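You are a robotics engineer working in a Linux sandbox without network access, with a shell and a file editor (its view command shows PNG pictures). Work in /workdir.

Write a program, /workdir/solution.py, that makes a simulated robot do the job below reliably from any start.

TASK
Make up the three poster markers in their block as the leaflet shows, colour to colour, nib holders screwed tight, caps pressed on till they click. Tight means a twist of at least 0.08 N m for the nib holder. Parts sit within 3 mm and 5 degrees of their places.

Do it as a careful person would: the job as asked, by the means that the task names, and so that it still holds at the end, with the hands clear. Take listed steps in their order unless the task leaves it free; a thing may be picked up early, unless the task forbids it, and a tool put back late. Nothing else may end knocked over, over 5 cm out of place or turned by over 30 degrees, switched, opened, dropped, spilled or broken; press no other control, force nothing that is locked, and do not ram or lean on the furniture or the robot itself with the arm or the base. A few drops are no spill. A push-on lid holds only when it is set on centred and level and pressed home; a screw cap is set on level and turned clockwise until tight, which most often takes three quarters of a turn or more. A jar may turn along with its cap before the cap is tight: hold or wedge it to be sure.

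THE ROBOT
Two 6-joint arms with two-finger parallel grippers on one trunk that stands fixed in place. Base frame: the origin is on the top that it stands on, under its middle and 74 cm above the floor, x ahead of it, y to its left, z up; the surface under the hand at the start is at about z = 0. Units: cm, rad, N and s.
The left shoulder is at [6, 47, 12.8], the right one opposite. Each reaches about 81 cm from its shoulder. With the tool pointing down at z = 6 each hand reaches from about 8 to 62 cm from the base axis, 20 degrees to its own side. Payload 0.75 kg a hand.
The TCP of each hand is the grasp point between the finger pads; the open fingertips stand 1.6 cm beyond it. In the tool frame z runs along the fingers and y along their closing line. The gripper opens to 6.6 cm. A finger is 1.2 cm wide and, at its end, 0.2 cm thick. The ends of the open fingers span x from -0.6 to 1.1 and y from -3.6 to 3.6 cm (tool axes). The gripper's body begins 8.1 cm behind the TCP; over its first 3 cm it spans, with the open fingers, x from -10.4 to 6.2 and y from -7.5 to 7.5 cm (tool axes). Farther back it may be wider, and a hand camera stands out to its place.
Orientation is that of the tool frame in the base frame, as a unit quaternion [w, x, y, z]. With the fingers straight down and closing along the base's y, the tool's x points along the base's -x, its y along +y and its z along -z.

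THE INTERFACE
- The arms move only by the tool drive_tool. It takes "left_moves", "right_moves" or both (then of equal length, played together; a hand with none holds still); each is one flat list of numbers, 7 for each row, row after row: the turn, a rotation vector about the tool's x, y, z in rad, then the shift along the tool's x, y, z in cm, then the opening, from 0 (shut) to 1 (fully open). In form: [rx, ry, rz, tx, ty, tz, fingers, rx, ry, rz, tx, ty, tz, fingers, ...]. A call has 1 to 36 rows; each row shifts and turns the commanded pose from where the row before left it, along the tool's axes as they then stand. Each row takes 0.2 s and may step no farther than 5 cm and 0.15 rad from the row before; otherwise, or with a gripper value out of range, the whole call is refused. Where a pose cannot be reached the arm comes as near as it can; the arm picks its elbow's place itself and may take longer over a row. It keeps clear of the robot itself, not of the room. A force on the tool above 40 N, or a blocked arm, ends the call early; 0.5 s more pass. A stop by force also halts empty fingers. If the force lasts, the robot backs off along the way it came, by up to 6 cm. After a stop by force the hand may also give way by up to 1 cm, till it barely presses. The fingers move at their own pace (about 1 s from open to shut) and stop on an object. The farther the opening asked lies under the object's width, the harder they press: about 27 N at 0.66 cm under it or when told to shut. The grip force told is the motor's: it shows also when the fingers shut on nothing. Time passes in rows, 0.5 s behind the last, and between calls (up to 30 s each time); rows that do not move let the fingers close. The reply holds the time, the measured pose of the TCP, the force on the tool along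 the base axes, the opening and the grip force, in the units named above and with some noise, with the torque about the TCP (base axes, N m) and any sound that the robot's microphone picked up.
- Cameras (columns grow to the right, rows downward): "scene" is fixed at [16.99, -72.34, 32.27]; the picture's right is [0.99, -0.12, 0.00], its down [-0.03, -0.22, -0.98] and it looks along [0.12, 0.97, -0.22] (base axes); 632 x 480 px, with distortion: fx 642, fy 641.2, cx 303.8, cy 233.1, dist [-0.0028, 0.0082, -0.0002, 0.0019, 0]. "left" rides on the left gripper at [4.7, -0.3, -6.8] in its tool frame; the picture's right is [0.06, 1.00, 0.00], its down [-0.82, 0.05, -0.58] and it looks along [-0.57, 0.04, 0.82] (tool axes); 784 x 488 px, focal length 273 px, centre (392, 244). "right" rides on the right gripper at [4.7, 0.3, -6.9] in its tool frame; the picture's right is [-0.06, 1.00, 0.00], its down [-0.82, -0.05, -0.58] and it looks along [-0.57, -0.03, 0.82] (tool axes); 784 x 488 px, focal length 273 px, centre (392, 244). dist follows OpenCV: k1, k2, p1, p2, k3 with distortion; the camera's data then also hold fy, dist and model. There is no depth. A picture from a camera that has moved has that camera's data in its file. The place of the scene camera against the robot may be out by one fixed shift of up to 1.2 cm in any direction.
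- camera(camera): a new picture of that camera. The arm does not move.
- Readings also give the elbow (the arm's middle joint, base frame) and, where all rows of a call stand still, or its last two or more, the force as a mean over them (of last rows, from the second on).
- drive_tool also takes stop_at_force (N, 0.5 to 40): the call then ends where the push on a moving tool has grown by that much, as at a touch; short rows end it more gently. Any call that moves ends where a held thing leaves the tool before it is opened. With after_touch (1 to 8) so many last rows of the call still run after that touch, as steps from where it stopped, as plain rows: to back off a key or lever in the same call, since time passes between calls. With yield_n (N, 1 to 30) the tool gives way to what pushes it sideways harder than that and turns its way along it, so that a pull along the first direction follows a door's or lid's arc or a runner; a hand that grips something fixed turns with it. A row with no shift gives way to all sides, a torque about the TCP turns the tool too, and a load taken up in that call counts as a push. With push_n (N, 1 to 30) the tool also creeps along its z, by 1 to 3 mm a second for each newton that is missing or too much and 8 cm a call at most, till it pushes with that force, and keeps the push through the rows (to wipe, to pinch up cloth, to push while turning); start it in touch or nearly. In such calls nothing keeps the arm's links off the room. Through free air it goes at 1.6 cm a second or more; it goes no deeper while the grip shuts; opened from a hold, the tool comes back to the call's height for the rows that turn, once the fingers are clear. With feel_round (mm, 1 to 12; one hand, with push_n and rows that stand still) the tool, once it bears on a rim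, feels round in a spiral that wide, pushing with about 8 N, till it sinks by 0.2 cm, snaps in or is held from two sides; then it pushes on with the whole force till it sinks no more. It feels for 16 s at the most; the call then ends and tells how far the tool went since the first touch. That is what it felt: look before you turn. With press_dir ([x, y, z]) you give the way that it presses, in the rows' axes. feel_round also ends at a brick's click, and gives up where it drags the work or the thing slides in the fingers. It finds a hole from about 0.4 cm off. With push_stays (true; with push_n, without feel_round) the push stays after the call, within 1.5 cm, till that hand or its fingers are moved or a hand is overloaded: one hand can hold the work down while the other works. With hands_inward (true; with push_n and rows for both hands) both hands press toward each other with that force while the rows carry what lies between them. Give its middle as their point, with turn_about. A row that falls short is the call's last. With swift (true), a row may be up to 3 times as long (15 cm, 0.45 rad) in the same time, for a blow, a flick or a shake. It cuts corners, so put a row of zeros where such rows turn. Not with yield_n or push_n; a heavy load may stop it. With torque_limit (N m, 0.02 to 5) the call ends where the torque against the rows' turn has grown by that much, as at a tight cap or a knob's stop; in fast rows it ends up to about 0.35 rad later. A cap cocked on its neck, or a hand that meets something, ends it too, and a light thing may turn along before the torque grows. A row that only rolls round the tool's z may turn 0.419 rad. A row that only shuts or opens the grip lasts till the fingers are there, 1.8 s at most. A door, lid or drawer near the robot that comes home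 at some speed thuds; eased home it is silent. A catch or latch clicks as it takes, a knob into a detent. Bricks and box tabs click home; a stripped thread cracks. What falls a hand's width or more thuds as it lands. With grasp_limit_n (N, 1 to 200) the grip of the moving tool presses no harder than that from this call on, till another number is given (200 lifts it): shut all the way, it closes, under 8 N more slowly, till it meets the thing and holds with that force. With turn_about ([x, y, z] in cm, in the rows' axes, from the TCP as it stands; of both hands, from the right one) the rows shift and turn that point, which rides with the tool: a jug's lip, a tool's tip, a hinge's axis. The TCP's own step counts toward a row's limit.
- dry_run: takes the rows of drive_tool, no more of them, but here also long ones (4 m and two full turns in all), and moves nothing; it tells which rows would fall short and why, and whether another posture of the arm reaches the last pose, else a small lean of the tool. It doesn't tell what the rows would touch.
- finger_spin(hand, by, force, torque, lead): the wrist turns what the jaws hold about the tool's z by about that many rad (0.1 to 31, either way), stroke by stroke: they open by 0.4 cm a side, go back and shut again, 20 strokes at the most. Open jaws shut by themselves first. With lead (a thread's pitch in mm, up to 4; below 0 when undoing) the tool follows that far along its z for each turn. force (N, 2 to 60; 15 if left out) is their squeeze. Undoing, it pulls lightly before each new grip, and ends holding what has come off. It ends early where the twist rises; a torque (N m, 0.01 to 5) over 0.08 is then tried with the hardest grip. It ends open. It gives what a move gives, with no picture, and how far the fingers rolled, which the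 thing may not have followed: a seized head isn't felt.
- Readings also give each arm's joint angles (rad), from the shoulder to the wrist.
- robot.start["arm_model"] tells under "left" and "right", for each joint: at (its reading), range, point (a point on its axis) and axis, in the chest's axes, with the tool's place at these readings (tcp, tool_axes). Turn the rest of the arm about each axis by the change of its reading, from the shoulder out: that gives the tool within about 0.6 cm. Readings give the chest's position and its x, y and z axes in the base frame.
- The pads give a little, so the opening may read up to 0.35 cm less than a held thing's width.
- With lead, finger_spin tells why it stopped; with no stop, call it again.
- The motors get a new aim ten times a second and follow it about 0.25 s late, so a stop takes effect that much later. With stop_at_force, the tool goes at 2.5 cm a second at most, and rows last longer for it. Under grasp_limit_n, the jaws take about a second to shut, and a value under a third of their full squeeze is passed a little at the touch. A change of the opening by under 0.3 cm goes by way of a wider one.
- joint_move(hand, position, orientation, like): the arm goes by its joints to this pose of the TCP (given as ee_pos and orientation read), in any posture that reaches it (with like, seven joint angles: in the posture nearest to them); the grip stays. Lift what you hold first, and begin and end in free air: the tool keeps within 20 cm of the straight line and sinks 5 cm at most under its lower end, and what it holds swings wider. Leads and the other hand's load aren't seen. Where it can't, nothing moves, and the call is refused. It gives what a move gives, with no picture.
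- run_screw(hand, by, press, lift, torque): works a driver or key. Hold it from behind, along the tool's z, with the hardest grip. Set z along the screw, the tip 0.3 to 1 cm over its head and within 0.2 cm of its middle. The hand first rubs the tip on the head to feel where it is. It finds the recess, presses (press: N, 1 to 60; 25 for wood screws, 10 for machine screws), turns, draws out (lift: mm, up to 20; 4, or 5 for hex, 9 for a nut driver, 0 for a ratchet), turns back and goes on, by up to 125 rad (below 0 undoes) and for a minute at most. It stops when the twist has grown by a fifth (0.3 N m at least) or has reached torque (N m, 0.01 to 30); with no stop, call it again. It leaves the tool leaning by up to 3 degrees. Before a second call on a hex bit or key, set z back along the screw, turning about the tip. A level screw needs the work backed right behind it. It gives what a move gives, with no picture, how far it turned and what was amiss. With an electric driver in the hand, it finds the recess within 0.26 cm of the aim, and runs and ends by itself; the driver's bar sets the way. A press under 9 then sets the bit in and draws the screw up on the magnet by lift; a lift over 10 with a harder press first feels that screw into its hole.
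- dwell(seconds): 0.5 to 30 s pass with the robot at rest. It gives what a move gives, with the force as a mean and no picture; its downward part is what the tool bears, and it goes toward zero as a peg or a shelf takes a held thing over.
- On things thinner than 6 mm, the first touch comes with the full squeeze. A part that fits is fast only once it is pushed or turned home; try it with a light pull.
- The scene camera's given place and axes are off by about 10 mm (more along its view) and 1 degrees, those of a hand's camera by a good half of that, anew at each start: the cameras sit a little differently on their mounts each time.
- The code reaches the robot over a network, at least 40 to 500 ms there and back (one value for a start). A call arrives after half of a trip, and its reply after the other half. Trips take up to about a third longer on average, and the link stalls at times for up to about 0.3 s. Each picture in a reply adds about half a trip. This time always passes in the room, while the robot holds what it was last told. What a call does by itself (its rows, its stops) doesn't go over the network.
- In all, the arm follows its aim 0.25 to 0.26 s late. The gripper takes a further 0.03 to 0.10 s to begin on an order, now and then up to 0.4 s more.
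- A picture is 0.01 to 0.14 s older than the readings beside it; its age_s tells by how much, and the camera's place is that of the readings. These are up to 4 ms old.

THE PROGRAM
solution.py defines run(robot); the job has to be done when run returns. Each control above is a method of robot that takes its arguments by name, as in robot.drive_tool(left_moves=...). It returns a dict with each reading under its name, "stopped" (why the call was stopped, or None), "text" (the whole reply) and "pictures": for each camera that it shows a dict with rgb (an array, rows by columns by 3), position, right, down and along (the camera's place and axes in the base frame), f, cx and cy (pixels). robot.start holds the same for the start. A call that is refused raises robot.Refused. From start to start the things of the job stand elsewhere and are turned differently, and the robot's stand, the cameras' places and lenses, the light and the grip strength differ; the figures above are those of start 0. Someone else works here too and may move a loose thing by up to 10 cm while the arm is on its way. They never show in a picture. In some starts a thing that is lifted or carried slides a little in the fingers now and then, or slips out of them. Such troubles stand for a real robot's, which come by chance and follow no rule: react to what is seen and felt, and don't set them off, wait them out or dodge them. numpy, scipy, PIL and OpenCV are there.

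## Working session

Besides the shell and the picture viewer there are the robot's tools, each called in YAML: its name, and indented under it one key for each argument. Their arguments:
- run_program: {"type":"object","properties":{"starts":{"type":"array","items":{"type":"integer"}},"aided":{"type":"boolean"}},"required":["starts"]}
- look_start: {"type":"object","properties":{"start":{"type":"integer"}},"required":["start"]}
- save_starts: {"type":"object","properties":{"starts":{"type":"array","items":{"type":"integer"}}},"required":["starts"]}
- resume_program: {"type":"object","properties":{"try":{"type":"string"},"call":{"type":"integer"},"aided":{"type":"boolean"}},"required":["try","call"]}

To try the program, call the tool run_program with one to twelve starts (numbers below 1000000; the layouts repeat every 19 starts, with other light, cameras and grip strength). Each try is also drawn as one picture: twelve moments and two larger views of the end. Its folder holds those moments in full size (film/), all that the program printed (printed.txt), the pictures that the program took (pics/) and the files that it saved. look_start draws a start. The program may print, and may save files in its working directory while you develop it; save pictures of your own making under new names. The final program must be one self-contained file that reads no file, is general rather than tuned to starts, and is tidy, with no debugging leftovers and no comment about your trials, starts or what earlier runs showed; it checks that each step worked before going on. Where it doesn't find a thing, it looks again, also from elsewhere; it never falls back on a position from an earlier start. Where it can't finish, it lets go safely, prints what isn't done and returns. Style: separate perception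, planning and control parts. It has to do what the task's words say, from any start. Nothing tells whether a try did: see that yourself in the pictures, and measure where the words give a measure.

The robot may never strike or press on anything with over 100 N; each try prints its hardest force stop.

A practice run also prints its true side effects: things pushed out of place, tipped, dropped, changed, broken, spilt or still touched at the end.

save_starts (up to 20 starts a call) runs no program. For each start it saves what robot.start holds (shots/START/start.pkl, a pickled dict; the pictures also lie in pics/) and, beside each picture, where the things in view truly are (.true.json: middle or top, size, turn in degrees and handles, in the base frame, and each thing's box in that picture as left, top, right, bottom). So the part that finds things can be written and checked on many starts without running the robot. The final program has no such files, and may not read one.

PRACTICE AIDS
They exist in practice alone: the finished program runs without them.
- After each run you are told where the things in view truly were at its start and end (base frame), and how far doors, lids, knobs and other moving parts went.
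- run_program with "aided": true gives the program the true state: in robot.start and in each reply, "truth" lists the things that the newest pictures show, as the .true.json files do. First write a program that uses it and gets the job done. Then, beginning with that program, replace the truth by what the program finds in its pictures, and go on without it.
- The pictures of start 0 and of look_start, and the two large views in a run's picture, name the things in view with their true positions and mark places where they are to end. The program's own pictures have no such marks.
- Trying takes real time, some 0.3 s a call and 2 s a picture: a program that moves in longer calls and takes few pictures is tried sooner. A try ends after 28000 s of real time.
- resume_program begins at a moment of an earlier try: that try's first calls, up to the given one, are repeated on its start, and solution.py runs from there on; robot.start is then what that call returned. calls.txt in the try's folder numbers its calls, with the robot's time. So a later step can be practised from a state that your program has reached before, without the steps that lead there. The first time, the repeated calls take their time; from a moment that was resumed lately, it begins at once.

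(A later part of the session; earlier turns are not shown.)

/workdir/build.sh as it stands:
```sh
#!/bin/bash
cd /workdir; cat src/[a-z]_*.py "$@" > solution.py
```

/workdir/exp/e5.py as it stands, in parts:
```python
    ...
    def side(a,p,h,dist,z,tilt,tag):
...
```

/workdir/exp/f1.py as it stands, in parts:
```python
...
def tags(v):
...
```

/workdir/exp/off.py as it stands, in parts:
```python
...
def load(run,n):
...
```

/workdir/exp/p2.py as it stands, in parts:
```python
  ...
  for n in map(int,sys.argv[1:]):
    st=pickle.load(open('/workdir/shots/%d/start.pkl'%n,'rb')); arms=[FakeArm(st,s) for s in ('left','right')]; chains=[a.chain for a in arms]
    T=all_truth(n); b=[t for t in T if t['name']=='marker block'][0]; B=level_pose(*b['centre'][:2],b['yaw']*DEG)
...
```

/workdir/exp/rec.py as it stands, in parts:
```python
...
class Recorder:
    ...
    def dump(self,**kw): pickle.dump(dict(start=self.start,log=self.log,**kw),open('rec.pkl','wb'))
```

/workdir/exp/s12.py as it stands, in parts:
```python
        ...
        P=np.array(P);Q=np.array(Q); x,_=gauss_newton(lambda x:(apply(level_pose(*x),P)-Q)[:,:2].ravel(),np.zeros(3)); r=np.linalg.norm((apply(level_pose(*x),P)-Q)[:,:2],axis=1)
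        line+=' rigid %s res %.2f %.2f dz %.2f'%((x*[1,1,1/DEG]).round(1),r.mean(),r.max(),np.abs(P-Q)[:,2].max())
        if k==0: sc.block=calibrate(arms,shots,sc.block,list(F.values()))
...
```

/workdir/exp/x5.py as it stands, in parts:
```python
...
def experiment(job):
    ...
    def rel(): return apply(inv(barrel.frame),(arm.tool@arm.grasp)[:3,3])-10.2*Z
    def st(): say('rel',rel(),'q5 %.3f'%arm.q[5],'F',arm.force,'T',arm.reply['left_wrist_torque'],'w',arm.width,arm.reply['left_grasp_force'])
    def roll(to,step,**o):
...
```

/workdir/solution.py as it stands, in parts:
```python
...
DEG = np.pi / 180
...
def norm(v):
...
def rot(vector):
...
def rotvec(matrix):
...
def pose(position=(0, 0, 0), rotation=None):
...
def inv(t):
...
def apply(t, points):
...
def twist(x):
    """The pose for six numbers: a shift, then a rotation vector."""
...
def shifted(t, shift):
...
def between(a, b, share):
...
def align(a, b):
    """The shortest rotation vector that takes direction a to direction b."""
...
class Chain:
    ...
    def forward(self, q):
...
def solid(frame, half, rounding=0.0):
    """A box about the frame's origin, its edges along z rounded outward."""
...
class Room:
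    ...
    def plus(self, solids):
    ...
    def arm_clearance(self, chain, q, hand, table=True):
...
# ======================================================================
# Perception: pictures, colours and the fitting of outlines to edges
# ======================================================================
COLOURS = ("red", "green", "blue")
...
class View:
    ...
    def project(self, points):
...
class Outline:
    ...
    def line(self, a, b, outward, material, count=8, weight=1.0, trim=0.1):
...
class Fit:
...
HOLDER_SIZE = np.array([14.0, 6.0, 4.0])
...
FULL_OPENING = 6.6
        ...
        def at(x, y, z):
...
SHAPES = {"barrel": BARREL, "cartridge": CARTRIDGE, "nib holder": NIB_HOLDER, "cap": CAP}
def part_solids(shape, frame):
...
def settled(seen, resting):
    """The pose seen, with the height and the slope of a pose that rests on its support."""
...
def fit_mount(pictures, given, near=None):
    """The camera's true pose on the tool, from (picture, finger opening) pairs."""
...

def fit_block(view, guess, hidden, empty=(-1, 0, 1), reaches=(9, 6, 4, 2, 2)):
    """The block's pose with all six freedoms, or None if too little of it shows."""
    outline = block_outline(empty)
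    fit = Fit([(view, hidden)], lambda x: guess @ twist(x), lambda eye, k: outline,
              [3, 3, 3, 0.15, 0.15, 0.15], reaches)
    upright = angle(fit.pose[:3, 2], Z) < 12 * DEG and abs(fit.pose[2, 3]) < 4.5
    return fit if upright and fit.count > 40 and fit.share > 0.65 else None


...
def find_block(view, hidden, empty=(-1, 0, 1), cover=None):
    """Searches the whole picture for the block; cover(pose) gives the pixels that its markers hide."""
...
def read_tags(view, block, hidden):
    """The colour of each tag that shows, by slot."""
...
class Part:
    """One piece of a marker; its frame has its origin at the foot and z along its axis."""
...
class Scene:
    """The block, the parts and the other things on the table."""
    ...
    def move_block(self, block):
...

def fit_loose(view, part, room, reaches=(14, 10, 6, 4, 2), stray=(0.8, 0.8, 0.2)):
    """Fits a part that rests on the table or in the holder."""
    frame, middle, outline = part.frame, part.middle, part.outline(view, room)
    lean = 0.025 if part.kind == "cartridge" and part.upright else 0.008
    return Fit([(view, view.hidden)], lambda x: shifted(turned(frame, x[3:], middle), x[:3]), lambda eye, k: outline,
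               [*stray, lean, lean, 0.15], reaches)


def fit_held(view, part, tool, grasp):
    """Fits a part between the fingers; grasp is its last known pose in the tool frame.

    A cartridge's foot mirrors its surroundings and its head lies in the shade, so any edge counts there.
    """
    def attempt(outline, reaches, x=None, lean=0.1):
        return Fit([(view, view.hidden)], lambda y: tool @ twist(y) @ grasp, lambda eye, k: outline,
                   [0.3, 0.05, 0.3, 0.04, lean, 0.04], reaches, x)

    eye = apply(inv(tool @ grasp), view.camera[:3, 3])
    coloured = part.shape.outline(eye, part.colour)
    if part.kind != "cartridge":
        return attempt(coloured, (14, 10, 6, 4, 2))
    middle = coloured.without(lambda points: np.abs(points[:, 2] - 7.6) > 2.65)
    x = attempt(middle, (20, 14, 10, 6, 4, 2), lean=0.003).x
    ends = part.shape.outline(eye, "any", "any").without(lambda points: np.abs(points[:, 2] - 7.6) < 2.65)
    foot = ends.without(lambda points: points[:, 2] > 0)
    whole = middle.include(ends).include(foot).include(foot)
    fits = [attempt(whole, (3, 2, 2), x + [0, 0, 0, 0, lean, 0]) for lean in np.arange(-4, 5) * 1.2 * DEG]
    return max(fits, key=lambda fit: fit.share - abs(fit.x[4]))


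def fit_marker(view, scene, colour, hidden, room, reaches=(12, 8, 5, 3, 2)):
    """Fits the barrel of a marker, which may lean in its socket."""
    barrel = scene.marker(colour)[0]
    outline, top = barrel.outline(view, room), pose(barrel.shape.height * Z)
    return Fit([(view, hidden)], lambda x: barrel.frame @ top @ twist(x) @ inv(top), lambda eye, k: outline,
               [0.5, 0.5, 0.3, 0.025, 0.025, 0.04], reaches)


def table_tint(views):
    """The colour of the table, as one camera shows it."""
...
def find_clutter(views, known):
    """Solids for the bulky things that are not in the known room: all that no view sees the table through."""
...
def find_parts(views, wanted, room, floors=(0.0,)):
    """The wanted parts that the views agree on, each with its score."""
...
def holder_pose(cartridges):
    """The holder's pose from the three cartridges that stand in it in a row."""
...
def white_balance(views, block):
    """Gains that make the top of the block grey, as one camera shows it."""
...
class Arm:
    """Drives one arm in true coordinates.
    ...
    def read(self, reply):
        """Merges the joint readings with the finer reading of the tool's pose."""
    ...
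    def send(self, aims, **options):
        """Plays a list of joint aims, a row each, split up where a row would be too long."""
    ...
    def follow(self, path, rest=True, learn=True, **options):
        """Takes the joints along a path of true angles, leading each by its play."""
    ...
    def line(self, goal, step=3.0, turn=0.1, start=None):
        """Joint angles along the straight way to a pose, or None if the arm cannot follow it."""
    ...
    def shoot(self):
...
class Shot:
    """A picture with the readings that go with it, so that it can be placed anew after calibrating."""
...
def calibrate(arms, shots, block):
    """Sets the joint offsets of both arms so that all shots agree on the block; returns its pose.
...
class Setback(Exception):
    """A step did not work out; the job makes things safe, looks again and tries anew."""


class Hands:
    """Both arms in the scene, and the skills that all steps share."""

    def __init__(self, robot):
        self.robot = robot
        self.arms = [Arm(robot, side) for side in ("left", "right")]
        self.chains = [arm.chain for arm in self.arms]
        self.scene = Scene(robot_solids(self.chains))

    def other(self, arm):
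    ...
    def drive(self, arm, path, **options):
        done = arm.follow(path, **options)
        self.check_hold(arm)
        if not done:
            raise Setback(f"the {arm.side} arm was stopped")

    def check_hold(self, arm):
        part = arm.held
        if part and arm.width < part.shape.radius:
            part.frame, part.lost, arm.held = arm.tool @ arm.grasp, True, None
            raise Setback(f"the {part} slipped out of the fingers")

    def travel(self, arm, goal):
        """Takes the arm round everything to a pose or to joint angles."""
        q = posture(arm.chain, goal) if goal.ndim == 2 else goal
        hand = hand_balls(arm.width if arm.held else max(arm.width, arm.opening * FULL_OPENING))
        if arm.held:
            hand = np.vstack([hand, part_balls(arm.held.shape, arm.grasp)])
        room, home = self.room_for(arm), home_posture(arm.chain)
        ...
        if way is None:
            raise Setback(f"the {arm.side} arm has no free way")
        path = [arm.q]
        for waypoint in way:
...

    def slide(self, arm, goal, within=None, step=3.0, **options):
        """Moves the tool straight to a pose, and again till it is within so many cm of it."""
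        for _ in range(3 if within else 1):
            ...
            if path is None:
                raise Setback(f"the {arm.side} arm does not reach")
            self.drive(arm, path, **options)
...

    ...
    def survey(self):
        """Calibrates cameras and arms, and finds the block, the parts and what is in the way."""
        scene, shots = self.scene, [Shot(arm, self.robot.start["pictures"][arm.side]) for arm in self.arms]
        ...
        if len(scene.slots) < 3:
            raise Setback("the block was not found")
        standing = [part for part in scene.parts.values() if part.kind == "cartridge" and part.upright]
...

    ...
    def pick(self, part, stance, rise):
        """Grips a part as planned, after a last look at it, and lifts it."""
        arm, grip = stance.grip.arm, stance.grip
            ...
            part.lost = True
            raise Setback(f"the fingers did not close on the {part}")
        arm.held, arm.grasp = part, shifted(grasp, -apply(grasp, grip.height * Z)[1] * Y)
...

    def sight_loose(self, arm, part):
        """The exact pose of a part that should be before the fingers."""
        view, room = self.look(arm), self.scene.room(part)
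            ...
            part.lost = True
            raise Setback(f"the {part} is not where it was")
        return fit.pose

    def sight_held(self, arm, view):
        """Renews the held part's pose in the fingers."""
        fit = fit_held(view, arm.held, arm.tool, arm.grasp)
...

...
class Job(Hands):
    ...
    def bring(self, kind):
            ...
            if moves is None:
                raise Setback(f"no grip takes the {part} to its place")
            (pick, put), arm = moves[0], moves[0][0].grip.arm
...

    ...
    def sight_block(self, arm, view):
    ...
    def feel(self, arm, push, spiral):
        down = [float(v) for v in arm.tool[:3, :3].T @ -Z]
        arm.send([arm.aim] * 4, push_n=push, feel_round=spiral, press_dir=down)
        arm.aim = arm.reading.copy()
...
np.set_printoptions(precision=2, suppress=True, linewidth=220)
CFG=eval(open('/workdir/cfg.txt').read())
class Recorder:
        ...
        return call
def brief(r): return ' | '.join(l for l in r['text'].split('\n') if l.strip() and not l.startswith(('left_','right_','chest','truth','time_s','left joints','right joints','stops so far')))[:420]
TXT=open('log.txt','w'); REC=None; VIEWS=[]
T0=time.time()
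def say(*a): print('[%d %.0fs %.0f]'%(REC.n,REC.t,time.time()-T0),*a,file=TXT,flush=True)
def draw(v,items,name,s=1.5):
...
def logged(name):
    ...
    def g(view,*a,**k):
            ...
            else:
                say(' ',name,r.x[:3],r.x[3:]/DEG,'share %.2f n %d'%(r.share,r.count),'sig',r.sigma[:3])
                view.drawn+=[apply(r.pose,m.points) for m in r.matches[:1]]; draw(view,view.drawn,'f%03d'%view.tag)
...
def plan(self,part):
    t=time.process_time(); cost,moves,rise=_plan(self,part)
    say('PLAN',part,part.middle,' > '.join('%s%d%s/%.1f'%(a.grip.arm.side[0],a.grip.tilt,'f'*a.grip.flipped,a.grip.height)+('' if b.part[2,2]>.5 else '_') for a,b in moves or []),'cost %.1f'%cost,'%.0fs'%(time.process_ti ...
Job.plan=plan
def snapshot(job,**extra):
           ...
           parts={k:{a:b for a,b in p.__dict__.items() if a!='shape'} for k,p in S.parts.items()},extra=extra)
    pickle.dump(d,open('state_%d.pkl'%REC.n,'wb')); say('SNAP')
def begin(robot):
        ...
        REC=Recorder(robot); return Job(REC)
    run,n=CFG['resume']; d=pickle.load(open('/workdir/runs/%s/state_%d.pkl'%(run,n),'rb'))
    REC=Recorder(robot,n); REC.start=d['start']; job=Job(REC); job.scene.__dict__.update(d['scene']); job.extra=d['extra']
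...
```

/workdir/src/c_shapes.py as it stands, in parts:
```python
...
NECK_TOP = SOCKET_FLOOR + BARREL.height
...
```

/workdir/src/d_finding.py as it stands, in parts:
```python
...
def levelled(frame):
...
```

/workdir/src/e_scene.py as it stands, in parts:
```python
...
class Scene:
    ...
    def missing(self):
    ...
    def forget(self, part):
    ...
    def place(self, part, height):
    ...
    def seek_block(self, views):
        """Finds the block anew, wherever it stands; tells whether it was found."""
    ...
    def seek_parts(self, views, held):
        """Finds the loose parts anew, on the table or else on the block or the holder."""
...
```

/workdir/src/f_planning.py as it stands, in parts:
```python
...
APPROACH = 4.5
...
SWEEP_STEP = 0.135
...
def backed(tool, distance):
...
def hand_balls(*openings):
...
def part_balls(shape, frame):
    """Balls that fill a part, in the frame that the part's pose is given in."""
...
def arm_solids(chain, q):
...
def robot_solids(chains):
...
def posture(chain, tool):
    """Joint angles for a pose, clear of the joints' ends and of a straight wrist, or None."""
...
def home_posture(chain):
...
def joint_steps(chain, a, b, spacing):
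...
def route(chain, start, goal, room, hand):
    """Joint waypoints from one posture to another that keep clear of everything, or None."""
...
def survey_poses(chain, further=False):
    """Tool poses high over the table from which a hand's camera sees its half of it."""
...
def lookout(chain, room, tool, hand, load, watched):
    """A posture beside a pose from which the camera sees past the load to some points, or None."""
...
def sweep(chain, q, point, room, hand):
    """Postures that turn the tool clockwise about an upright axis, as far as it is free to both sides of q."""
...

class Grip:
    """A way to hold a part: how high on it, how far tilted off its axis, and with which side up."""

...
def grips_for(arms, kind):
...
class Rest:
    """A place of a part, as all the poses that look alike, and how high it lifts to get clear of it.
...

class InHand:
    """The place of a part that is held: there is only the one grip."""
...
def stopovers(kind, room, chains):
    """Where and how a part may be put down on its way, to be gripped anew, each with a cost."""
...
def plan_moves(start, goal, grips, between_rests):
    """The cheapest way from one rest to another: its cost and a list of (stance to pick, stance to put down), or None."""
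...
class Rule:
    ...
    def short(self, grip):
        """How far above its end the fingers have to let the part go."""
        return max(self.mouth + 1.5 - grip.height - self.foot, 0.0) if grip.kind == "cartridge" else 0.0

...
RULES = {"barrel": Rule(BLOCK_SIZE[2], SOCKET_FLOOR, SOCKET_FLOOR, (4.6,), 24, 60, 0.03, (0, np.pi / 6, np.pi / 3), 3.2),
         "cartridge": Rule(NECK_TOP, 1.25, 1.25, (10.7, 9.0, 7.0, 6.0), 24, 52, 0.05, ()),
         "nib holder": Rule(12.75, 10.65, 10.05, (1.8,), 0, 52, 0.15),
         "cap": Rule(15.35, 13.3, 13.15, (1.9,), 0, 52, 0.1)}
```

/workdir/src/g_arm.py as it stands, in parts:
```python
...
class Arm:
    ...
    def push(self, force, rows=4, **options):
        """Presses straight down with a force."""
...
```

```bash
cd /workdir && cat > src/h_hands.py <<'EOF'


# ======================================================================
# Control: moving, looking, picking up and putting down
# ======================================================================

class Setback(Exception):
    """A step did not work out; the job makes things safe, looks again and tries anew."""


class Hands:
    """Both arms in the scene, and the skills that all steps share."""

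    def __init__(self, robot):
        self.robot = robot
        self.arms = [Arm(robot, side) for side in ("left", "right")]
        self.chains = [arm.chain for arm in self.arms]
        self.scene = Scene(robot_solids(self.chains))
        self.busy = self.arms[0]

    def other(self, arm):
        return self.arms[1 - self.arms.index(arm)]

    def room_for(self, arm, *without):
        other = self.other(arm)
        return self.scene.room(arm.held, other.held, *without).plus(arm_solids(other.chain, other.q))

    def hand(self, arm):
        """Balls that fill the hand and what it holds."""
        if arm.held:
            return np.vstack([hand_balls(arm.width), part_balls(arm.held.shape, arm.grasp)])
        return hand_balls(max(arm.width, arm.opening * FULL_OPENING))

    def look(self, arm):
        return arm.shoot().view()

    def drive(self, arm, path, **options):
        done = arm.follow(path, **options)
        self.check_hold(arm)
        if not done:
            raise Setback(f"the {arm.side} arm was stopped")

    def check_hold(self, arm):
        part = arm.held
        if part and arm.width < part.shape.radius:
            arm.held = None
            self.scene.forget(part)
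            raise Setback(f"the {part} slipped out of the fingers")

    def way(self, arm, goal):
        """Joint angles that lead round everything to a pose or to a posture, or None."""
        q = posture(arm.chain, goal) if goal.ndim == 2 else goal
        if q is None:
            return None
        room, hand, home = self.room_for(arm), self.hand(arm), home_posture(arm.chain)
        legs = [route(arm.chain, arm.q, q, room, hand)]
        if not all(legs):
            legs = [route(arm.chain, arm.q, home, room, hand), route(arm.chain, home, q, room, hand)]
        if not all(legs):
            return None
        path = [arm.q]
        for waypoint in sum(legs, []):
            path += joint_steps(arm.chain, path[-1], waypoint, 4.0 if arm.held else 5.0)[0]
        return path[1:]

    def travel(self, arm, goal):
        path = self.way(arm, goal)
        if path is None:
            raise Setback(f"the {arm.side} arm has no free way")
        self.drive(arm, path)

    def slide(self, arm, goal, within=None, step=3.0, **options):
        """Moves the tool straight to a pose, and again till it is within so many cm of it."""
        for _ in range(3 if within else 1):
            path = arm.line(goal, step)
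            if path is None:
                raise Setback(f"the {arm.side} arm does not reach")
            self.drive(arm, path, **options)
            if within and norm(arm.tool[:3, 3] - goal[:3, 3]) < within:
                break

    def park(self, arm):
        home = home_posture(arm.chain)
        if np.abs(arm.q - home).max() > 0.15:
            self.travel(arm, home)

    def approach(self, stance):
        """Brings the open fingers before a stance, with the other arm out of the way."""
        arm = self.busy = stance.grip.arm
        self.park(self.other(arm))
        arm.opening = stance.opening / FULL_OPENING
        self.travel(arm, backed(stance.tool, APPROACH))
        return arm

    def get_clear(self, arm):
        """Lets go of all that the hand does not carry, and draws it back and up."""
        def go(*goals):
            paths = [path for path in map(arm.line, goals) if path and room.arm_clearance(arm.chain, path[-1], hand) > least]
            if paths:
                self.drive(arm, paths[0])

        room, hand = self.room_for(arm), self.hand(arm)
        least = min(room.arm_clearance(arm.chain, arm.q, hand) - 0.3, 0.5)
        if not arm.held:
            arm.grip(max(arm.width, 3.6), grasp_limit_n=200)
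        if not arm.held and arm.tool[2, 3] < 20:
            go(backed(arm.tool, APPROACH))
        if arm.tool[2, 3] < 26:
            go(*[shifted(arm.tool, lift * Z) for lift in (10, 6, 3)])

    def tour(self, arm, further):
        """Shots of the table from several places."""
        self.park(self.other(arm))
        arm.opening, shots = float(not arm.held), []
        for tool in survey_poses(arm.chain, further):
            path = self.way(arm, tool)
            if path:
                self.drive(arm, path)
                shots.append(arm.shoot())
        return shots

    def survey(self):
        """Calibrates cameras and arms, and finds the block, the parts and what is in the way."""
        scene, shots = self.scene, [Shot(arm, self.robot.start["pictures"][arm.side]) for arm in self.arms]
        scene.clutter = [solid(pose((25, 0, 6)), (25, 38, 7))]
        for arm in self.arms:
            arm.grip(FULL_OPENING / 2)
        narrow = [arm.shoot() for arm in self.arms]
        for further in (False, True):
            for arm, extra in zip(self.arms, narrow):
                shots += self.tour(arm, further)
                pictures = [(shot.picture, shot.width) for shot in [s for s in shots if s.arm is arm][1:4] + [extra]]
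                arm.mount = fit_mount(pictures, arm.given_mount, fit_mount(pictures[:1], arm.given_mount)[0])[0]
            if self.place_block(shots):
                views, scene.clutter, scene.parts = [shot.view() for shot in shots], [], {}
                scene.clutter = find_clutter(views, scene.room())
                scene.parts = find_parts(views, ALL_PARTS, scene.room())
                if not scene.missing() and min(part.score for part in scene.parts.values()) > SURE:
                    break
        if scene.block is None:
            raise Setback("the block was not found")
        scene.holder = holder_pose(scene.parts.values())

    def place_block(self, shots):
        scene, fits = self.scene, []
        for shot in shots:
            view = shot.view()
            fit = find_block(view, view.hidden)
            if fit:
                shot.block = inv(view.camera) @ fit.pose, np.linalg.inv(fit.info)
                fits.append((fit, read_tags(view, fit.pose, view.hidden)))
        fits.sort(key=lambda f: -f[0].sigma[:3].max())
        colours = {slot: colour for _, tags in fits for slot, colour in tags.items()}
        if len(set(colours.values())) < 3:
            return False
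        scene.slots = {colour: slot for slot, colour in colours.items()}
        scene.block = calibrate(self.arms, shots, levelled(fits[-1][0].pose))
        for arm in self.arms:
            arm.balance = arm.balance * white_balance([shot.view() for shot in shots if shot.arm is arm], scene.block)
            arm.table_tint = table_tint([shot.view() for shot in shots if shot.arm is arm])
        return True

    def search(self):
        """Looks over the table till the block and all parts are found again, or there is no other view."""
        scene, shots, found = self.scene, [], False
        for further in (False, True):
            for arm in (self.busy, self.other(self.busy)):
                shots += self.tour(arm, further)
                views = [shot.view() for shot in shots]
                found = scene.seek_block(views)
                if found:
                    scene.seek_parts(views, [arm.held for arm in self.arms])
                    if not scene.missing():
                        return
        if not found:
            raise Setback("the block was not found")

    def pick(self, part, stance, rise):
        """Grips a part as planned, after a last look at it, and lifts it."""
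        arm, grip = self.approach(stance), stance.grip
        frame = self.sight_loose(arm, part) @ inv(part.frame) @ stance.part
        if part.kind != "barrel" and part.upright:
            frame = pose(frame[:3, 3], rot(align(stance.part[:3, 2], frame[:3, 2])) @ stance.part[:3, :3])
        tool, part.frame, arm.hold = frame @ grip.tool, frame, grip
        self.slide(arm, backed(tool, 2.2))
        self.slide(arm, tool, within=0.18)
        grasp = inv(arm.tool) @ frame
        self.close_on(arm, part)
        arm.held, arm.grasp = part, shifted(grasp, -apply(grasp, grip.height * Z)[1] * Y)
        self.slide(arm, shifted(arm.tool, rise * Z), step=1.5)

    def close_on(self, arm, part, **options):
        arm.grip(0, **options)
        if abs(arm.width + 0.15 - 2 * part.shape.radius) > 0.3:
            self.scene.forget(part)
            raise Setback(f"the fingers did not close on the {part}")

    def sight_loose(self, arm, part):
        """The exact pose of a part that should be before the fingers."""
        view, room = self.look(arm), self.scene.room(part)
        fit = fit_loose(view, part, room, (24, 16, 10, 6, 4, 2))
        if fit.share * paint(view, part.at(fit.pose), room)[0] < (0.15 if part.kind == "cartridge" else 0.4):
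            self.scene.forget(part)
            raise Setback(f"the {part} is not where it was")
        return fit.pose

    def sight_held(self, arm, view):
        """Renews the held part's pose in the fingers."""
        fit = fit_held(view, arm.held, arm.tool, arm.grasp)
        if fit.share > 0.3:
            arm.grasp = inv(arm.tool) @ fit.pose

    def release(self, arm, opening):
        """Eases off, opens the fingers and draws them back from the part."""
        part = arm.held
        part.frame, arm.held = arm.tool @ arm.grasp, None
        arm.send([arm.reading.copy()])
        arm.grip(opening)
        self.slide(arm, shifted(backed(arm.tool, APPROACH), 0.3 * Z))

    def put_down(self, arm, stance):
        part = arm.held
        self.travel(arm, shifted(stance.part @ inv(arm.grasp), 2.5 * Z))
        self.sight_held(arm, self.look(arm))
        tool = stance.part @ inv(arm.grasp)
        self.slide(arm, shifted(tool, 0.8 * Z))
        self.slide(arm, shifted(tool, -0.25 * Z), step=0.4, learn=False)
        self.release(arm, stance.opening)
        part.frame = pose(part.frame[:3, 3] * [1, 1, 0] + stance.part[2, 3] * Z, stance.part)
        part.frame = settled(self.sight_loose(arm, part), part.frame)


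class Fitting:
    """Guides a held part by sight onto the axis of its marker and down into its place."""

    def __init__(self, hands, stance):
        self.hands, self.scene, self.stance, self.arm = hands, hands.scene, stance, stance.grip.arm
        self.part, self.rule = self.arm.held, RULES[stance.grip.kind]
        self.axis = self.scene.axis(self.part.colour)
        self.turn = inv(self.axis) @ stance.part

    @property
    def foot(self):
        return apply(inv(self.axis), (self.arm.tool @ self.arm.grasp)[:3, 3])

    def over(self, height, bias=0.0):
        """The tool's pose that has the foot at this height on the axis, the part as upright as the arm can."""
        arm, planned = self.arm, self.stance.tool
        foot = shifted(self.axis @ pose(height * Z, self.turn), bias * np.cross(planned[:3, 1], Z))
        for share in (1.0, 0.6, 0.3, 0.0):
            tool = pose(foot[:3, 3], between(planned, foot @ inv(arm.grasp), share)) @ pose(-arm.grasp[:3, 3])
            if posture(arm.chain, tool) is not None:
                break
        return tool

    def watch(self, first=False):
        """Renews the part's pose in the fingers and that of the axis; tells whether the axis was seen."""
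        scene, colour, view = self.scene, self.part.colour, self.hands.look(self.arm)
        self.hands.sight_held(self.arm, view)
        block = scene.sight_block(view, scene.block) if first or self.part.kind == "barrel" else None
        if block:
            scene.move_block(block.pose)
            self.axis = block.pose @ inv(scene.block) @ scene.axis(colour)
        if self.part.kind == "barrel":
            return bool(block)
        marker = fit_marker(view, scene, colour, self.part)
        if marker.share > 0.45:
            self.axis = marker.pose
        return marker.share > 0.45

    def come_near(self):
        hands, arm, mouth = self.hands, self.arm, self.rule.mouth
        rim = np.array([[x, y, mouth - depth] for depth in (0, 2) for x, y in ((1, 0), (0, 1), (-1, 0), (0, -1))])
        tool, marker = self.over(mouth + 1.4), self.scene.marker(self.part.colour)
        q = lookout(arm.chain, hands.room_for(arm, *marker), tool, hands.hand(arm),
                    lambda at: part_solids(self.part.shape, at @ arm.grasp), apply(self.axis, rim))
        hands.travel(arm, tool if q is None else q)
        if not self.watch(first=True):
            raise Setback(f"the place for the {self.part} is not where it was")

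    def enter(self):
        hands, arm, mouth = self.hands, self.arm, self.rule.mouth
        for bias in (0, 0, -0.15, 0.15, -0.3, 0.3):
            hands.slide(arm, self.over(mouth + 1.2))
            self.watch()
            hands.slide(arm, self.over(mouth + 0.35, bias), within=0.08)
            hands.slide(arm, self.over(mouth - 0.7, bias), step=0.3, learn=False)
            if self.part.kind == "barrel" and self.foot[2] > mouth - 0.4:
                arm.push(6, feel_round=4)
                hands.check_hold(arm)
            if self.foot[2] < mouth - 0.4:
                self.axis = self.axis @ pose(self.foot * [1, 1, 0])
                return
            hands.slide(arm, shifted(arm.tool, 0.7 * Z))
        raise Setback(f"the {self.part} does not go in")

    def lower(self):
        hands, arm = self.hands, self.arm
        if self.part.kind == "nib holder":
            hands.slide(arm, self.over(NECK_TOP + 0.6))
            self.watch()
            hands.slide(arm, self.over(NECK_TOP + 0.25), within=0.08)
        end = self.stance.part[2, 3]
        hands.slide(arm, self.over(end - 0.25), step=float(np.clip((self.foot[2] - end) / 5, 0.3, 1)), learn=False)
        if self.foot[2] > max(self.rule.mouth - 1.5, end + 0.4):
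            raise Setback(f"the {self.part} is stuck")
EOF
cat > src/i_job.py <<'EOF'


# ======================================================================
# Control: the job, step by step as in the leaflet
# ======================================================================

SCREW_GRIP = 15.0
TIGHT_TWIST = 0.12
ROLL_STIFFNESS = 2.5
FEWEST_TURNS, MOST_TURNS = 2.3, 5.0
MOST_SETBACKS, MOST_REPEATS = 16, 5


class Job(Hands):
    def __init__(self, robot):
        super().__init__(robot)
        self.grips = {kind: grips_for(self.arms, kind) for kind in SHAPES}
        self.failed = {key: [] for key in ALL_PARTS}

    def carry_out(self):
        """Goes through the steps; after a setback it gets clear, looks again and goes on."""
        setbacks = []
        while len(setbacks) < MOST_SETBACKS and max(map(setbacks.count, setbacks), default=0) < MOST_REPEATS:
            try:
                if setbacks:
                    self.get_clear(self.busy)
                if self.scene.block is None:
                    self.survey()
                elif setbacks:
                    self.search()
                for kind in SHAPES:
                    self.do_step(kind)
                break
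            except (Setback, self.robot.Refused) as setback:
                print(f"Setback: {setback}.")
                setbacks.append(str(setback))
        self.finish()

    def finish(self):
        """Puts down what is still held, takes the hands clear and tells how far the job got."""
        for arm in (self.busy, self.other(self.busy)):
            for step in (self.lay_aside, self.get_clear, self.park) if self.undone() else (self.park,):
                try:
                    step(arm)
                except (Setback, self.robot.Refused) as setback:
                    print(f"Setback: {setback}.")
        print("Not done: " + ", ".join(self.undone()) + "." if self.undone() else "All three markers are made up.")

    def undone(self):
        parts = self.scene.parts
        return [f"{colour} {kind}" for kind, colour in ALL_PARTS if (kind, colour) not in parts or not parts[kind, colour].fast]

    def lay_aside(self, arm):
        if arm.held:
            rests = stopovers(arm.held.kind, self.scene.room(arm.held), self.chains)
            stance = cheapest(rest.stance(arm.hold) for rest, _ in rests)
            if stance is None:
                raise Setback(f"there is no room to put the {arm.held} down")
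            self.put_down(arm, stance)

    def do_step(self, kind):
        """Puts the three parts of one kind in their places and makes each fast."""
        scene = self.scene
        while True:
            parts = [part for part in scene.parts.values() if part.kind == kind and not part.fast]
            placed = [part for part in parts if part.placed]
            if placed:
                self.fasten(placed[0])
            elif parts:
                self.bring(parts)
            else:
                lost = [Part(kind, colour, None) for colour in COLOURS if (kind, colour) not in scene.parts]
                if not lost:
                    return
                scene.place(lost[0], RULES[kind].foot)
                self.visit(lost[0])

    def plan(self, part):
        """The cost of taking a part to its place, and the grips for it, by way of the table if need be."""
        scene, rule, arm, failed = self.scene, RULES[part.kind], self.busy, self.failed[part.key]
        room = scene.room(part)
        start = (InHand(arm.hold, arm.tool @ arm.grasp) if arm.held is part
                 else Rest(part.kind, part.frame, room, self.rise(part), failed=failed))
        goal = Rest(part.kind, scene.axis(part.colour) @ pose(rule.foot * Z), scene.room(part, *scene.marker(part.colour)),
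                    rule.mouth - rule.foot + 1.4, True, failed)
        return plan_moves(start, goal, self.grips[part.kind], lambda: stopovers(part.kind, room, self.chains))

    def rise(self, part):
        return HOLDER_SIZE[2] + 0.7 if part.in_holder else 2.5

    def choose(self, parts):
        """The part to take next, with its plan: the one in hand, else the first easy one for the farther sockets."""
        shoulder = self.chains[int(np.mean([part.middle[1] for part in parts]) < 0)].shoulder
        parts = sorted(parts, key=lambda part: -norm(self.scene.axis(part.colour)[:3, 3] - shoulder))
        plans = []
        for part in [self.busy.held] if self.busy.held else parts:
            plans.append((*self.plan(part), part))
            if plans[-1][0] < (3.0 if part.kind == "cartridge" else np.inf):
                break
        _, moves, part = min(plans, key=lambda plan: plan[0])
        return part, moves

    def bring(self, parts):
        """Takes one of the parts to its place."""
        part, moves = self.choose(parts)
        while not part.placed:
            if moves is None:
                raise Setback(f"no grip takes the {part} to its place")
            pick, put = moves[0]
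            arm = put.grip.arm
            self.failed[part.key].append(put.grip)
            if not arm.held:
                self.pick(part, pick, self.rise(part))
            if len(moves) > 1:
                self.put_down(arm, put)
                self.failed[part.key].pop()
                moves = self.plan(part)[1]
            else:
                self.set_in(put)

    def set_in(self, stance):
        fitting = Fitting(self, stance)
        fitting.come_near()
        fitting.enter()
        fitting.lower()
        self.release(fitting.arm, stance.opening)
        self.scene.place(fitting.part, fitting.rule.foot)
        self.confirm(fitting.arm, fitting.part)

    def confirm(self, arm, part):
        """Makes sure that a part before the fingers is in its place; returns its marker's axis as seen."""
        scene, view = self.scene, self.look(arm)
        fit = fit_marker(view, scene, part.colour)
        seen = part.at(fit.pose @ pose(part.frame[2, 3] * Z))
        if fit.share < 0.45 or paint(view, seen, scene.room(part))[0] < 0.3:
            scene.forget(part)
            raise Setback(f"the {part} is not in its place")
        return fit.pose

    def visit(self, part):
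        """Brings open fingers before a placed part; returns their stance and the marker's axis as seen."""
        rest = Rest(part.kind, part.frame, self.scene.room(*self.scene.marker(part.colour)), 0.0, True)
        stance = cheapest(map(rest.stance, self.grips[part.kind]))
        if stance is None:
            self.scene.forget(part)
            raise Setback(f"the place of the {part} is out of reach")
        return stance, self.confirm(self.approach(stance), part)

    def fasten(self, part):
        if part.kind == "nib holder":
            self.screw(part)
        elif part.kind == "cap":
            self.press(part)
        part.fast = True
        self.scene.place(part, RULES[part.kind].home)

    def screw(self, nib):
        """Turns a nib holder stroke by stroke, with the fingers as upright as they can be, till it is tight."""
        stance, axis = self.visit(nib)
        arm, frame = stance.grip.arm, pose(apply(axis, nib.frame[2, 3] * Z), stance.part)
        entry = frame @ stance.grip.tool
        upright = next((frame @ grip.tool for grip in self.grips[nib.kind] if grip.arm is arm and not grip.flipped
                        and posture(arm.chain, frame @ grip.tool) is not None), entry)
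        self.slide(arm, backed(entry, 2.2))
        self.slide(arm, entry)
        self.slide(arm, upright, within=0.12)
        path = sweep(arm.chain, arm.line(upright)[-1], frame[:3, 3], self.room_for(arm, *self.scene.marker(nib.colour)), self.hand(arm))
        if len(path) < 6:
            raise Setback(f"there is no room to turn the {nib}")
        middle, tight = nearest(path, arm.q), False
        for _ in range(int(2 * MOST_TURNS * 2 * np.pi / SWEEP_STEP / len(path)) + 1):
            self.wind(arm, path, 0)
            steps, tight = self.stroke(arm, nib, path, stance.opening)
            nib.turns += steps * SWEEP_STEP / (2 * np.pi)
            if tight or nib.turns > MOST_TURNS:
                break
        self.wind(arm, path, middle)
        self.slide(arm, entry)
        self.slide(arm, backed(entry, APPROACH))
        if not tight:
            nib.placed, nib.turns = False, 0.0
            raise Setback(f"the thread of the {nib} does not take")

    def wind(self, arm, path, index):
        """Turns the open fingers to a place on their path."""
        here = nearest(path, arm.q)
        self.drive(arm, path[here:index + 1] if index >= here else path[index:here + 1][::-1])

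    def stroke(self, arm, nib, path, opening):
        """Turns the nib holder along a path; returns how many steps it went and whether it then withstood a twist."""
        self.close_on(arm, nib, grasp_limit_n=SCREW_GRIP)
        arm.follow(path[1:-2], rest=False, learn=False, torque_limit=TIGHT_TWIST)
        reached = min(nearest(path, arm.q), len(path) - 3)
        arm.follow(path[reached + 1:reached + 3], learn=False)
        lag = rotvec(arm.tool @ inv(arm.chain.forward(path[reached + 2])))[2]
        arm.send([arm.reading.copy()])
        arm.grip(opening, grasp_limit_n=200)
        return nearest(path, arm.q), lag * ROLL_STIFFNESS > TIGHT_TWIST

    def press(self, cap):
        """Presses on a cap's top with the shut fingers till it clicks."""
        stance, axis = self.visit(cap)
        arm, tip = stance.grip.arm, np.array([0.9 if stance.grip.tilt else 0.4, 0, 1.6])
        home = pose(apply(axis, (RULES[cap.kind].home + cap.shape.height) * Z), stance.tool) @ pose(-tip)
        arm.grip(0)
        self.slide(arm, shifted(home, 0.9 * Z), within=0.12)
        self.slide(arm, home, step=0.3, learn=False)
        arm.heard = ""
        for force in (16, 23, 30):
            arm.push(force, rows=8)
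            clicked = "snap" in arm.heard or "click" in arm.heard
            if clicked:
                break
        proud = arm.tool[2, 3] - home[2, 3]
        self.slide(arm, shifted(arm.tool, 1.5 * Z), step=0.5, learn=False)
        if not clicked and abs(proud) > 0.2:
            raise Setback(f"the {cap} did not click")


def run(robot):
    Job(robot).carry_out()
EOF
./py - <<'EOF'
s=open('src/f_planning.py').read()
s=s.replace('''class InHand:''','''def cheapest(stances):
    return min(filter(None, stances), key=lambda stance: stance.cost, default=None)


class InHand:''')
s=s.replace('''class Grip:
''','''def nearest(path, q):
    return int(np.argmin(np.linalg.norm(np.array(path) - q, axis=1)))


class Grip:
''')
open('src/f_planning.py','w').write(s)
EOF
cat > exp/harness.py <<'EOF'


import pickle, time, os, copy, traceback, builtins
np.set_printoptions(precision=2, suppress=True, linewidth=220)
CFG=eval(open('/workdir/cfg.txt').read())
class Recorder:
    def __init__(self,robot,base=0):
        self.robot=robot; self.start=robot.start; self.Refused=robot.Refused; self.log=[]; self.base=base; self.t=0; self.truth=None
    @property
    def n(self): return self.base+len(self.log)
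    def __getattr__(self,name):
        def call(**kw):
            r=getattr(self.robot,name)(**kw)
            s=dict(r); s['pictures']={k:{a:b for a,b in p.items() if a!='rgb'} for k,p in r.get('pictures',{}).items()}
            self.log.append((name,kw,s)); self.t=r.get('time_s',self.t)
            if name=='camera': self.truth=r.get('truth')
            else:
                b=brief(r)
                if b: say('   <<',{k:v for k,v in kw.items() if 'moves' not in k and k!='press_dir'},b)
            return r
        return call
def brief(r): return ' | '.join(l for l in r['text'].split('\n') if l.strip() and not l.startswith(('left_','right_','chest','truth','time_s','left joints','right joints','stops so far')))[:300]
TXT=open('log.txt','w'); REC=None; VIEWS=[]
T0=time.time()
def say(*a): builtins.print('[%d %.0fs %.0f]'%(REC.n,REC.t,time.time()-T0),*a,file=TXT,flush=True)
def print(*a): say('PRINT',*a); builtins.print(*a)
def draw(v,items,name,s=1.5):
    im=cv2.resize(np.clip(v.image[:,:,::-1]*1.25,0,255).astype(np.uint8),None,fx=s,fy=s,interpolation=cv2.INTER_CUBIC)
    for P in items:
        for p in v.project(P):
            q=(p+.5)*s-.5
            if np.abs(q).max()<1e4: cv2.circle(im,(int(round(q[0])),int(round(q[1]))),1,(0,255,255),-1)
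    cv2.imwrite(name+'.jpg',im)
def near(p,r=2.5):
    return ' '.join('%s%s t%s'%(t['name'][-6:],t['centre'],t.get('tilt')) for t in REC.truth or [] if 'centre' in t and norm(np.array(t['centre'][:2])-p[:2])<r)
def logged(name):
    f=globals()[name]
    def g(view,*a,**k):
        r=f(view,*a,**k)
        if hasattr(view,'tag'):
            if r is None: say(' ',name,'None'); draw(view,view.drawn,'f%03d'%view.tag)
            else:
                say(' ',name,r.x[:3],(r.x[3:]/DEG).round(1),'share %.2f n %d'%(r.share,r.count),*(['at',apply(r.pose,6*Z),near(r.pose[:3,3])] if name=='fit_marker' else []))
                view.drawn+=[apply(r.pose,m.points) for m in r.matches[:1]]; draw(view,view.drawn,'f%03d'%view.tag)
        return r
    globals()[name]=g
for _n in ('fit_loose','fit_held','fit_marker','fit_block'): logged(_n)
_paint=paint
def paint(view,part,room):
    r=_paint(view,part,room)
    if hasattr(view,'tag'): say('  paint',part,'%.2f %.2f'%r)
    return r
_look,_slide=Hands.look,Hands.slide
def look(self,arm):
    v=_look(self,arm); v.tag=REC.n; v.drawn=[]; v.truth=REC.truth
    VIEWS.append(dict(n=REC.n,side=arm.side,camera=v.camera,tool=arm.tool,width=arm.width,balance=arm.balance,tint=arm.table_tint,held=arm.held and arm.held.key,grasp=arm.grasp,block=self.scene.block,slots=self.scene.slots,holder=self.scene.holder,parts={k:(p.frame,p.placed) for k,p in self.scene.parts.items()},tools=[a.tool for a in self.arms]))
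    return v
def slide(self,arm,goal,*a,**k):
    try: _slide(self,arm,goal,*a,**k)
    finally: say('  slide',arm.side[0],goal[:3,3],'err',arm.tool[:3,3]-goal[:3,3],(rotvec(arm.tool@inv(goal))/DEG).round(1),'F',arm.force,'w',arm.width,'q2 %.2f'%arm.q[2])
Hands.look,Hands.slide=look,slide
_plan=Job.plan
def plan(self,part):
    t=time.process_time(); cost,moves=_plan(self,part)
    say('PLAN',part,part.middle,' > '.join('%s%d%s/%.1f'%(a.grip.arm.side[0],a.grip.tilt,'f'*a.grip.flipped,a.grip.height)+('' if b.part[2,2]>.5 else '_') for a,b in moves or []),'cost %.1f'%cost,'%.0fs'%(time.process_time()-t)); return cost,moves
Job.plan=plan
def traced(cls,name,before=None,after=None):
    f=getattr(cls,name)
    def g(self,*a,**k):
        if before: before(self,*a)
        r=f(self,*a,**k)
        if after: after(self,r,*a)
        return r
    setattr(cls,name,g)
traced(Job,'bring',lambda s,p: snapshot(s))
traced(Job,'get_clear',lambda s,a: snapshot(s))
traced(Job,'screw',lambda s,p: (snapshot(s),say('SCREW',p)),lambda s,r,p: say('SCREWED',p,'%.2f'%p.turns))
traced(Job,'press',lambda s,p: (snapshot(s),say('PRESS',p)))
traced(Job,'search',lambda s: say('SEARCH',s.scene.missing()),lambda s,r: say('SEARCHED',s.scene.missing(),[(str(p),p.middle.round(1).tolist(),p.upright,round(p.score,1)) for p in s.scene.parts.values() if not p.placed]))
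traced(Job,'stroke',None,lambda s,r,arm,nib,path,o: say('  stroke',r,len(path)))
traced(Fitting,'enter',lambda s: say('ENTER',s.part),lambda s,r: say('ENTERED',s.part,s.foot))
traced(Fitting,'lower',None,lambda s,r: say('LOWERED',s.part,s.foot))
traced(Arm,'push',None,lambda s,r,f: say('  push',f,s.tool[:3,3],s.force))
traced(Arm,'grip',None,lambda s,r,w,*a: w==0 and say('  shut',s.width,s.reply[s.side+'_grasp_force']))
def gid(job,g): return g and (g.kind,job.grips[g.kind].index(g))
def snapshot(job,**extra):
    def arm(a): return {k:v for k,v in a.__dict__.items() if k not in('robot','chain','held','hold')}|dict(held=a.held and a.held.key,hold=gid(job,a.hold))
    S=job.scene
    d=dict(start={k:v for k,v in job.robot.start.items()},arms=[arm(a) for a in job.arms],scene={k:v for k,v in S.__dict__.items() if k!='parts'},
           parts={k:{a:b for a,b in p.__dict__.items() if a!='shape'} for k,p in S.parts.items()},extra=extra,busy=job.arms.index(job.busy),
           failed={k:[gid(job,g) for g in v] for k,v in job.failed.items()})
    if REC.base==0 and not os.path.exists('start.pkl'): pickle.dump(d['start'],open('start.pkl','wb'))
    d['start']={k:({c:{a:(b[:2,:2] if a=='rgb' else b) for a,b in p.items()} for c,p in v.items()} if k=='pictures' else v) for k,v in d['start'].items()}
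    pickle.dump(d,open('state_%d.pkl'%REC.n,'wb')); say('SNAP')
def restore(job,d):
    job.scene.__dict__.update(d['scene']); job.extra=d['extra']; job.busy=job.arms[d.get('busy',0)]
    for k,p in d['parts'].items(): job.scene.parts[k]=Part(*k,p['frame']); job.scene.parts[k].__dict__.update(p)
    for a,s in zip(job.arms,d['arms']): a.__dict__.update(s); a.held=a.held and job.scene.parts[a.held]; a.hold=a.hold and job.grips[a.hold[0]][a.hold[1]]
    for k,v in d.get('failed',{}).items(): job.failed[k]=[job.grips[a][b] for a,b in v]
def begin(robot):
    global REC
    if not CFG.get('resume'):
        REC=Recorder(robot); return Job(REC)
    run,n=CFG['resume']; d=pickle.load(open('/workdir/runs/%s/state_%d.pkl'%(run,n),'rb'))
    REC=Recorder(robot,n); REC.start=d['start']; job=Job(REC); restore(job,d)
    return job
def experiment(job):
    if CFG.get('recover'): job.get_clear(job.busy); job.search()
    job.carry_out()
def run(robot):
    job=begin(robot)
    try: experiment(job)
    except Exception: say(traceback.format_exc()[-900:]); builtins.print('EXC')
    finally: pickle.dump(dict(start=REC.start,log=REC.log,views=VIEWS,base=REC.base),open('rec.pkl','wb'))
EOF
cat > exp/x7.py <<'EOF'
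def experiment(job):
    S=job.scene
    for p in S.parts.values():
        if p.placed: S.place(p,RULES[p.kind].home); p.fast=True
    job.carry_out()
EOF
echo "{'resume':('023_start60',174)}" > cfg.txt; ./build.sh exp/harness.py exp/x7.py; ./py -c "
import ast; ast.parse(open('solution.py').read()); import dev"; ls runs/023_start60/*.pkl
```

```text
runs/023_start60/rec.pkl
runs/023_start60/state_174.pkl
runs/023_start60/state_195.pkl
runs/023_start60/state_197.pkl
```

resume_program:
  try: "023_start60"
  call: 174
  aided: true

```text
start 60: the program ran to its end; ended at 1672 s after 661 calls; force stops 0; side effects: none; picture: runs/027_start60/film.png
truly, at the start (base frame, cm): marker block middle [27.3, 15.3, 1.7], turned -21.0 degrees; marker barrel middle [27.8, 39.0, 1.1], turned -97.0 degrees; ink cartridge middle [39.9, -15.3, 6.4], turned -101.0 degrees; marker barrel middle [27.1, 28.3, 1.1], turned -90.0 degrees; ink cartridge middle [39.0, -19.8, 6.4], turned -101.0 degrees; marker barrel middle [42.2, 26.0, 1.1], turned -88.0 degrees; ink cartridge middle [40.8, -10.9, 6.4], turned -101.0 degrees; nib holder middle [31.0, 3.8, 2.7], turned -161.0 degrees; marker cap middle [23.5, 4.3, 1.6], turned 93.0 degrees; nib holder middle [25.6, -6.2, 2.7], turned 156.0 degrees; marker cap middle [29.3, -15.1, 1.6], turned 156.0 degrees; nib holder middle [15.5, -10.4, 2.7], turned -173.0 degrees; marker cap middle [36.3, 0.1, 1.6], turned -60.0 degrees; cartridge holder middle [39.9, -15.3, 2.0], turned -101.0 degrees; marker leaflet middle [58.9, 9.9, 13.3], turned -91.0 degrees; memo cube middle [36.0, -27.0, 2.5], turned -94.0 degrees
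truly, at the end (base frame, cm): marker block middle [27.0, 15.5, 1.7], turned -15.0 degrees; marker barrel middle [21.1, 14.7, 4.6], turned -15.0 degrees; marker barrel middle [27.0, 15.5, 5.9], turned -16.0 degrees; marker barrel middle [33.0, 13.9, 5.9], turned 164.0 degrees; nib holder middle [27.3, 11.9, 4.6], turned -115.0 degrees; marker cap middle [23.5, 4.3, 1.6], turned 93.0 degrees; nib holder middle [27.0, 15.5, 12.7], turned 158.0 degrees; marker cap middle [29.3, -15.1, 1.6], turned 156.0 degrees; nib holder middle [33.0, 13.9, 12.7], turned -147.0 degrees; marker cap middle [36.3, 0.1, 1.6], turned -60.0 degrees; memo cube middle [26.0, -36.0, 2.5], turned -85.0 degrees; memo cube middle [35.5, -36.5, 2.5], turned -96.0 degrees; memo cube middle [26.5, -26.5, 2.5], turned -87.0 degrees; memo cube middle [36.0, -27.0, 2.5], turned -94.0 degrees; display base middle [29.5, -55.0, 1.8], turned -90.0 degrees; divider middle [41.6, -51.0, 2.3], turned -90.0 degrees
Setback: the thread of the green nib holder does not take.
Setback: the green nib holder is not where it was.
Setback: the place for the blue nib holder is not where it was.
Setback: the thread of the blue nib holder does not take.
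Setback: the block was not found.
Setback: the block was not found.
Setback: the block was not found.
Setback: the block was not found.
Setback: the block was not found.
Not done: green nib holder, blue nib holder, red cap, green cap, blue cap.
```

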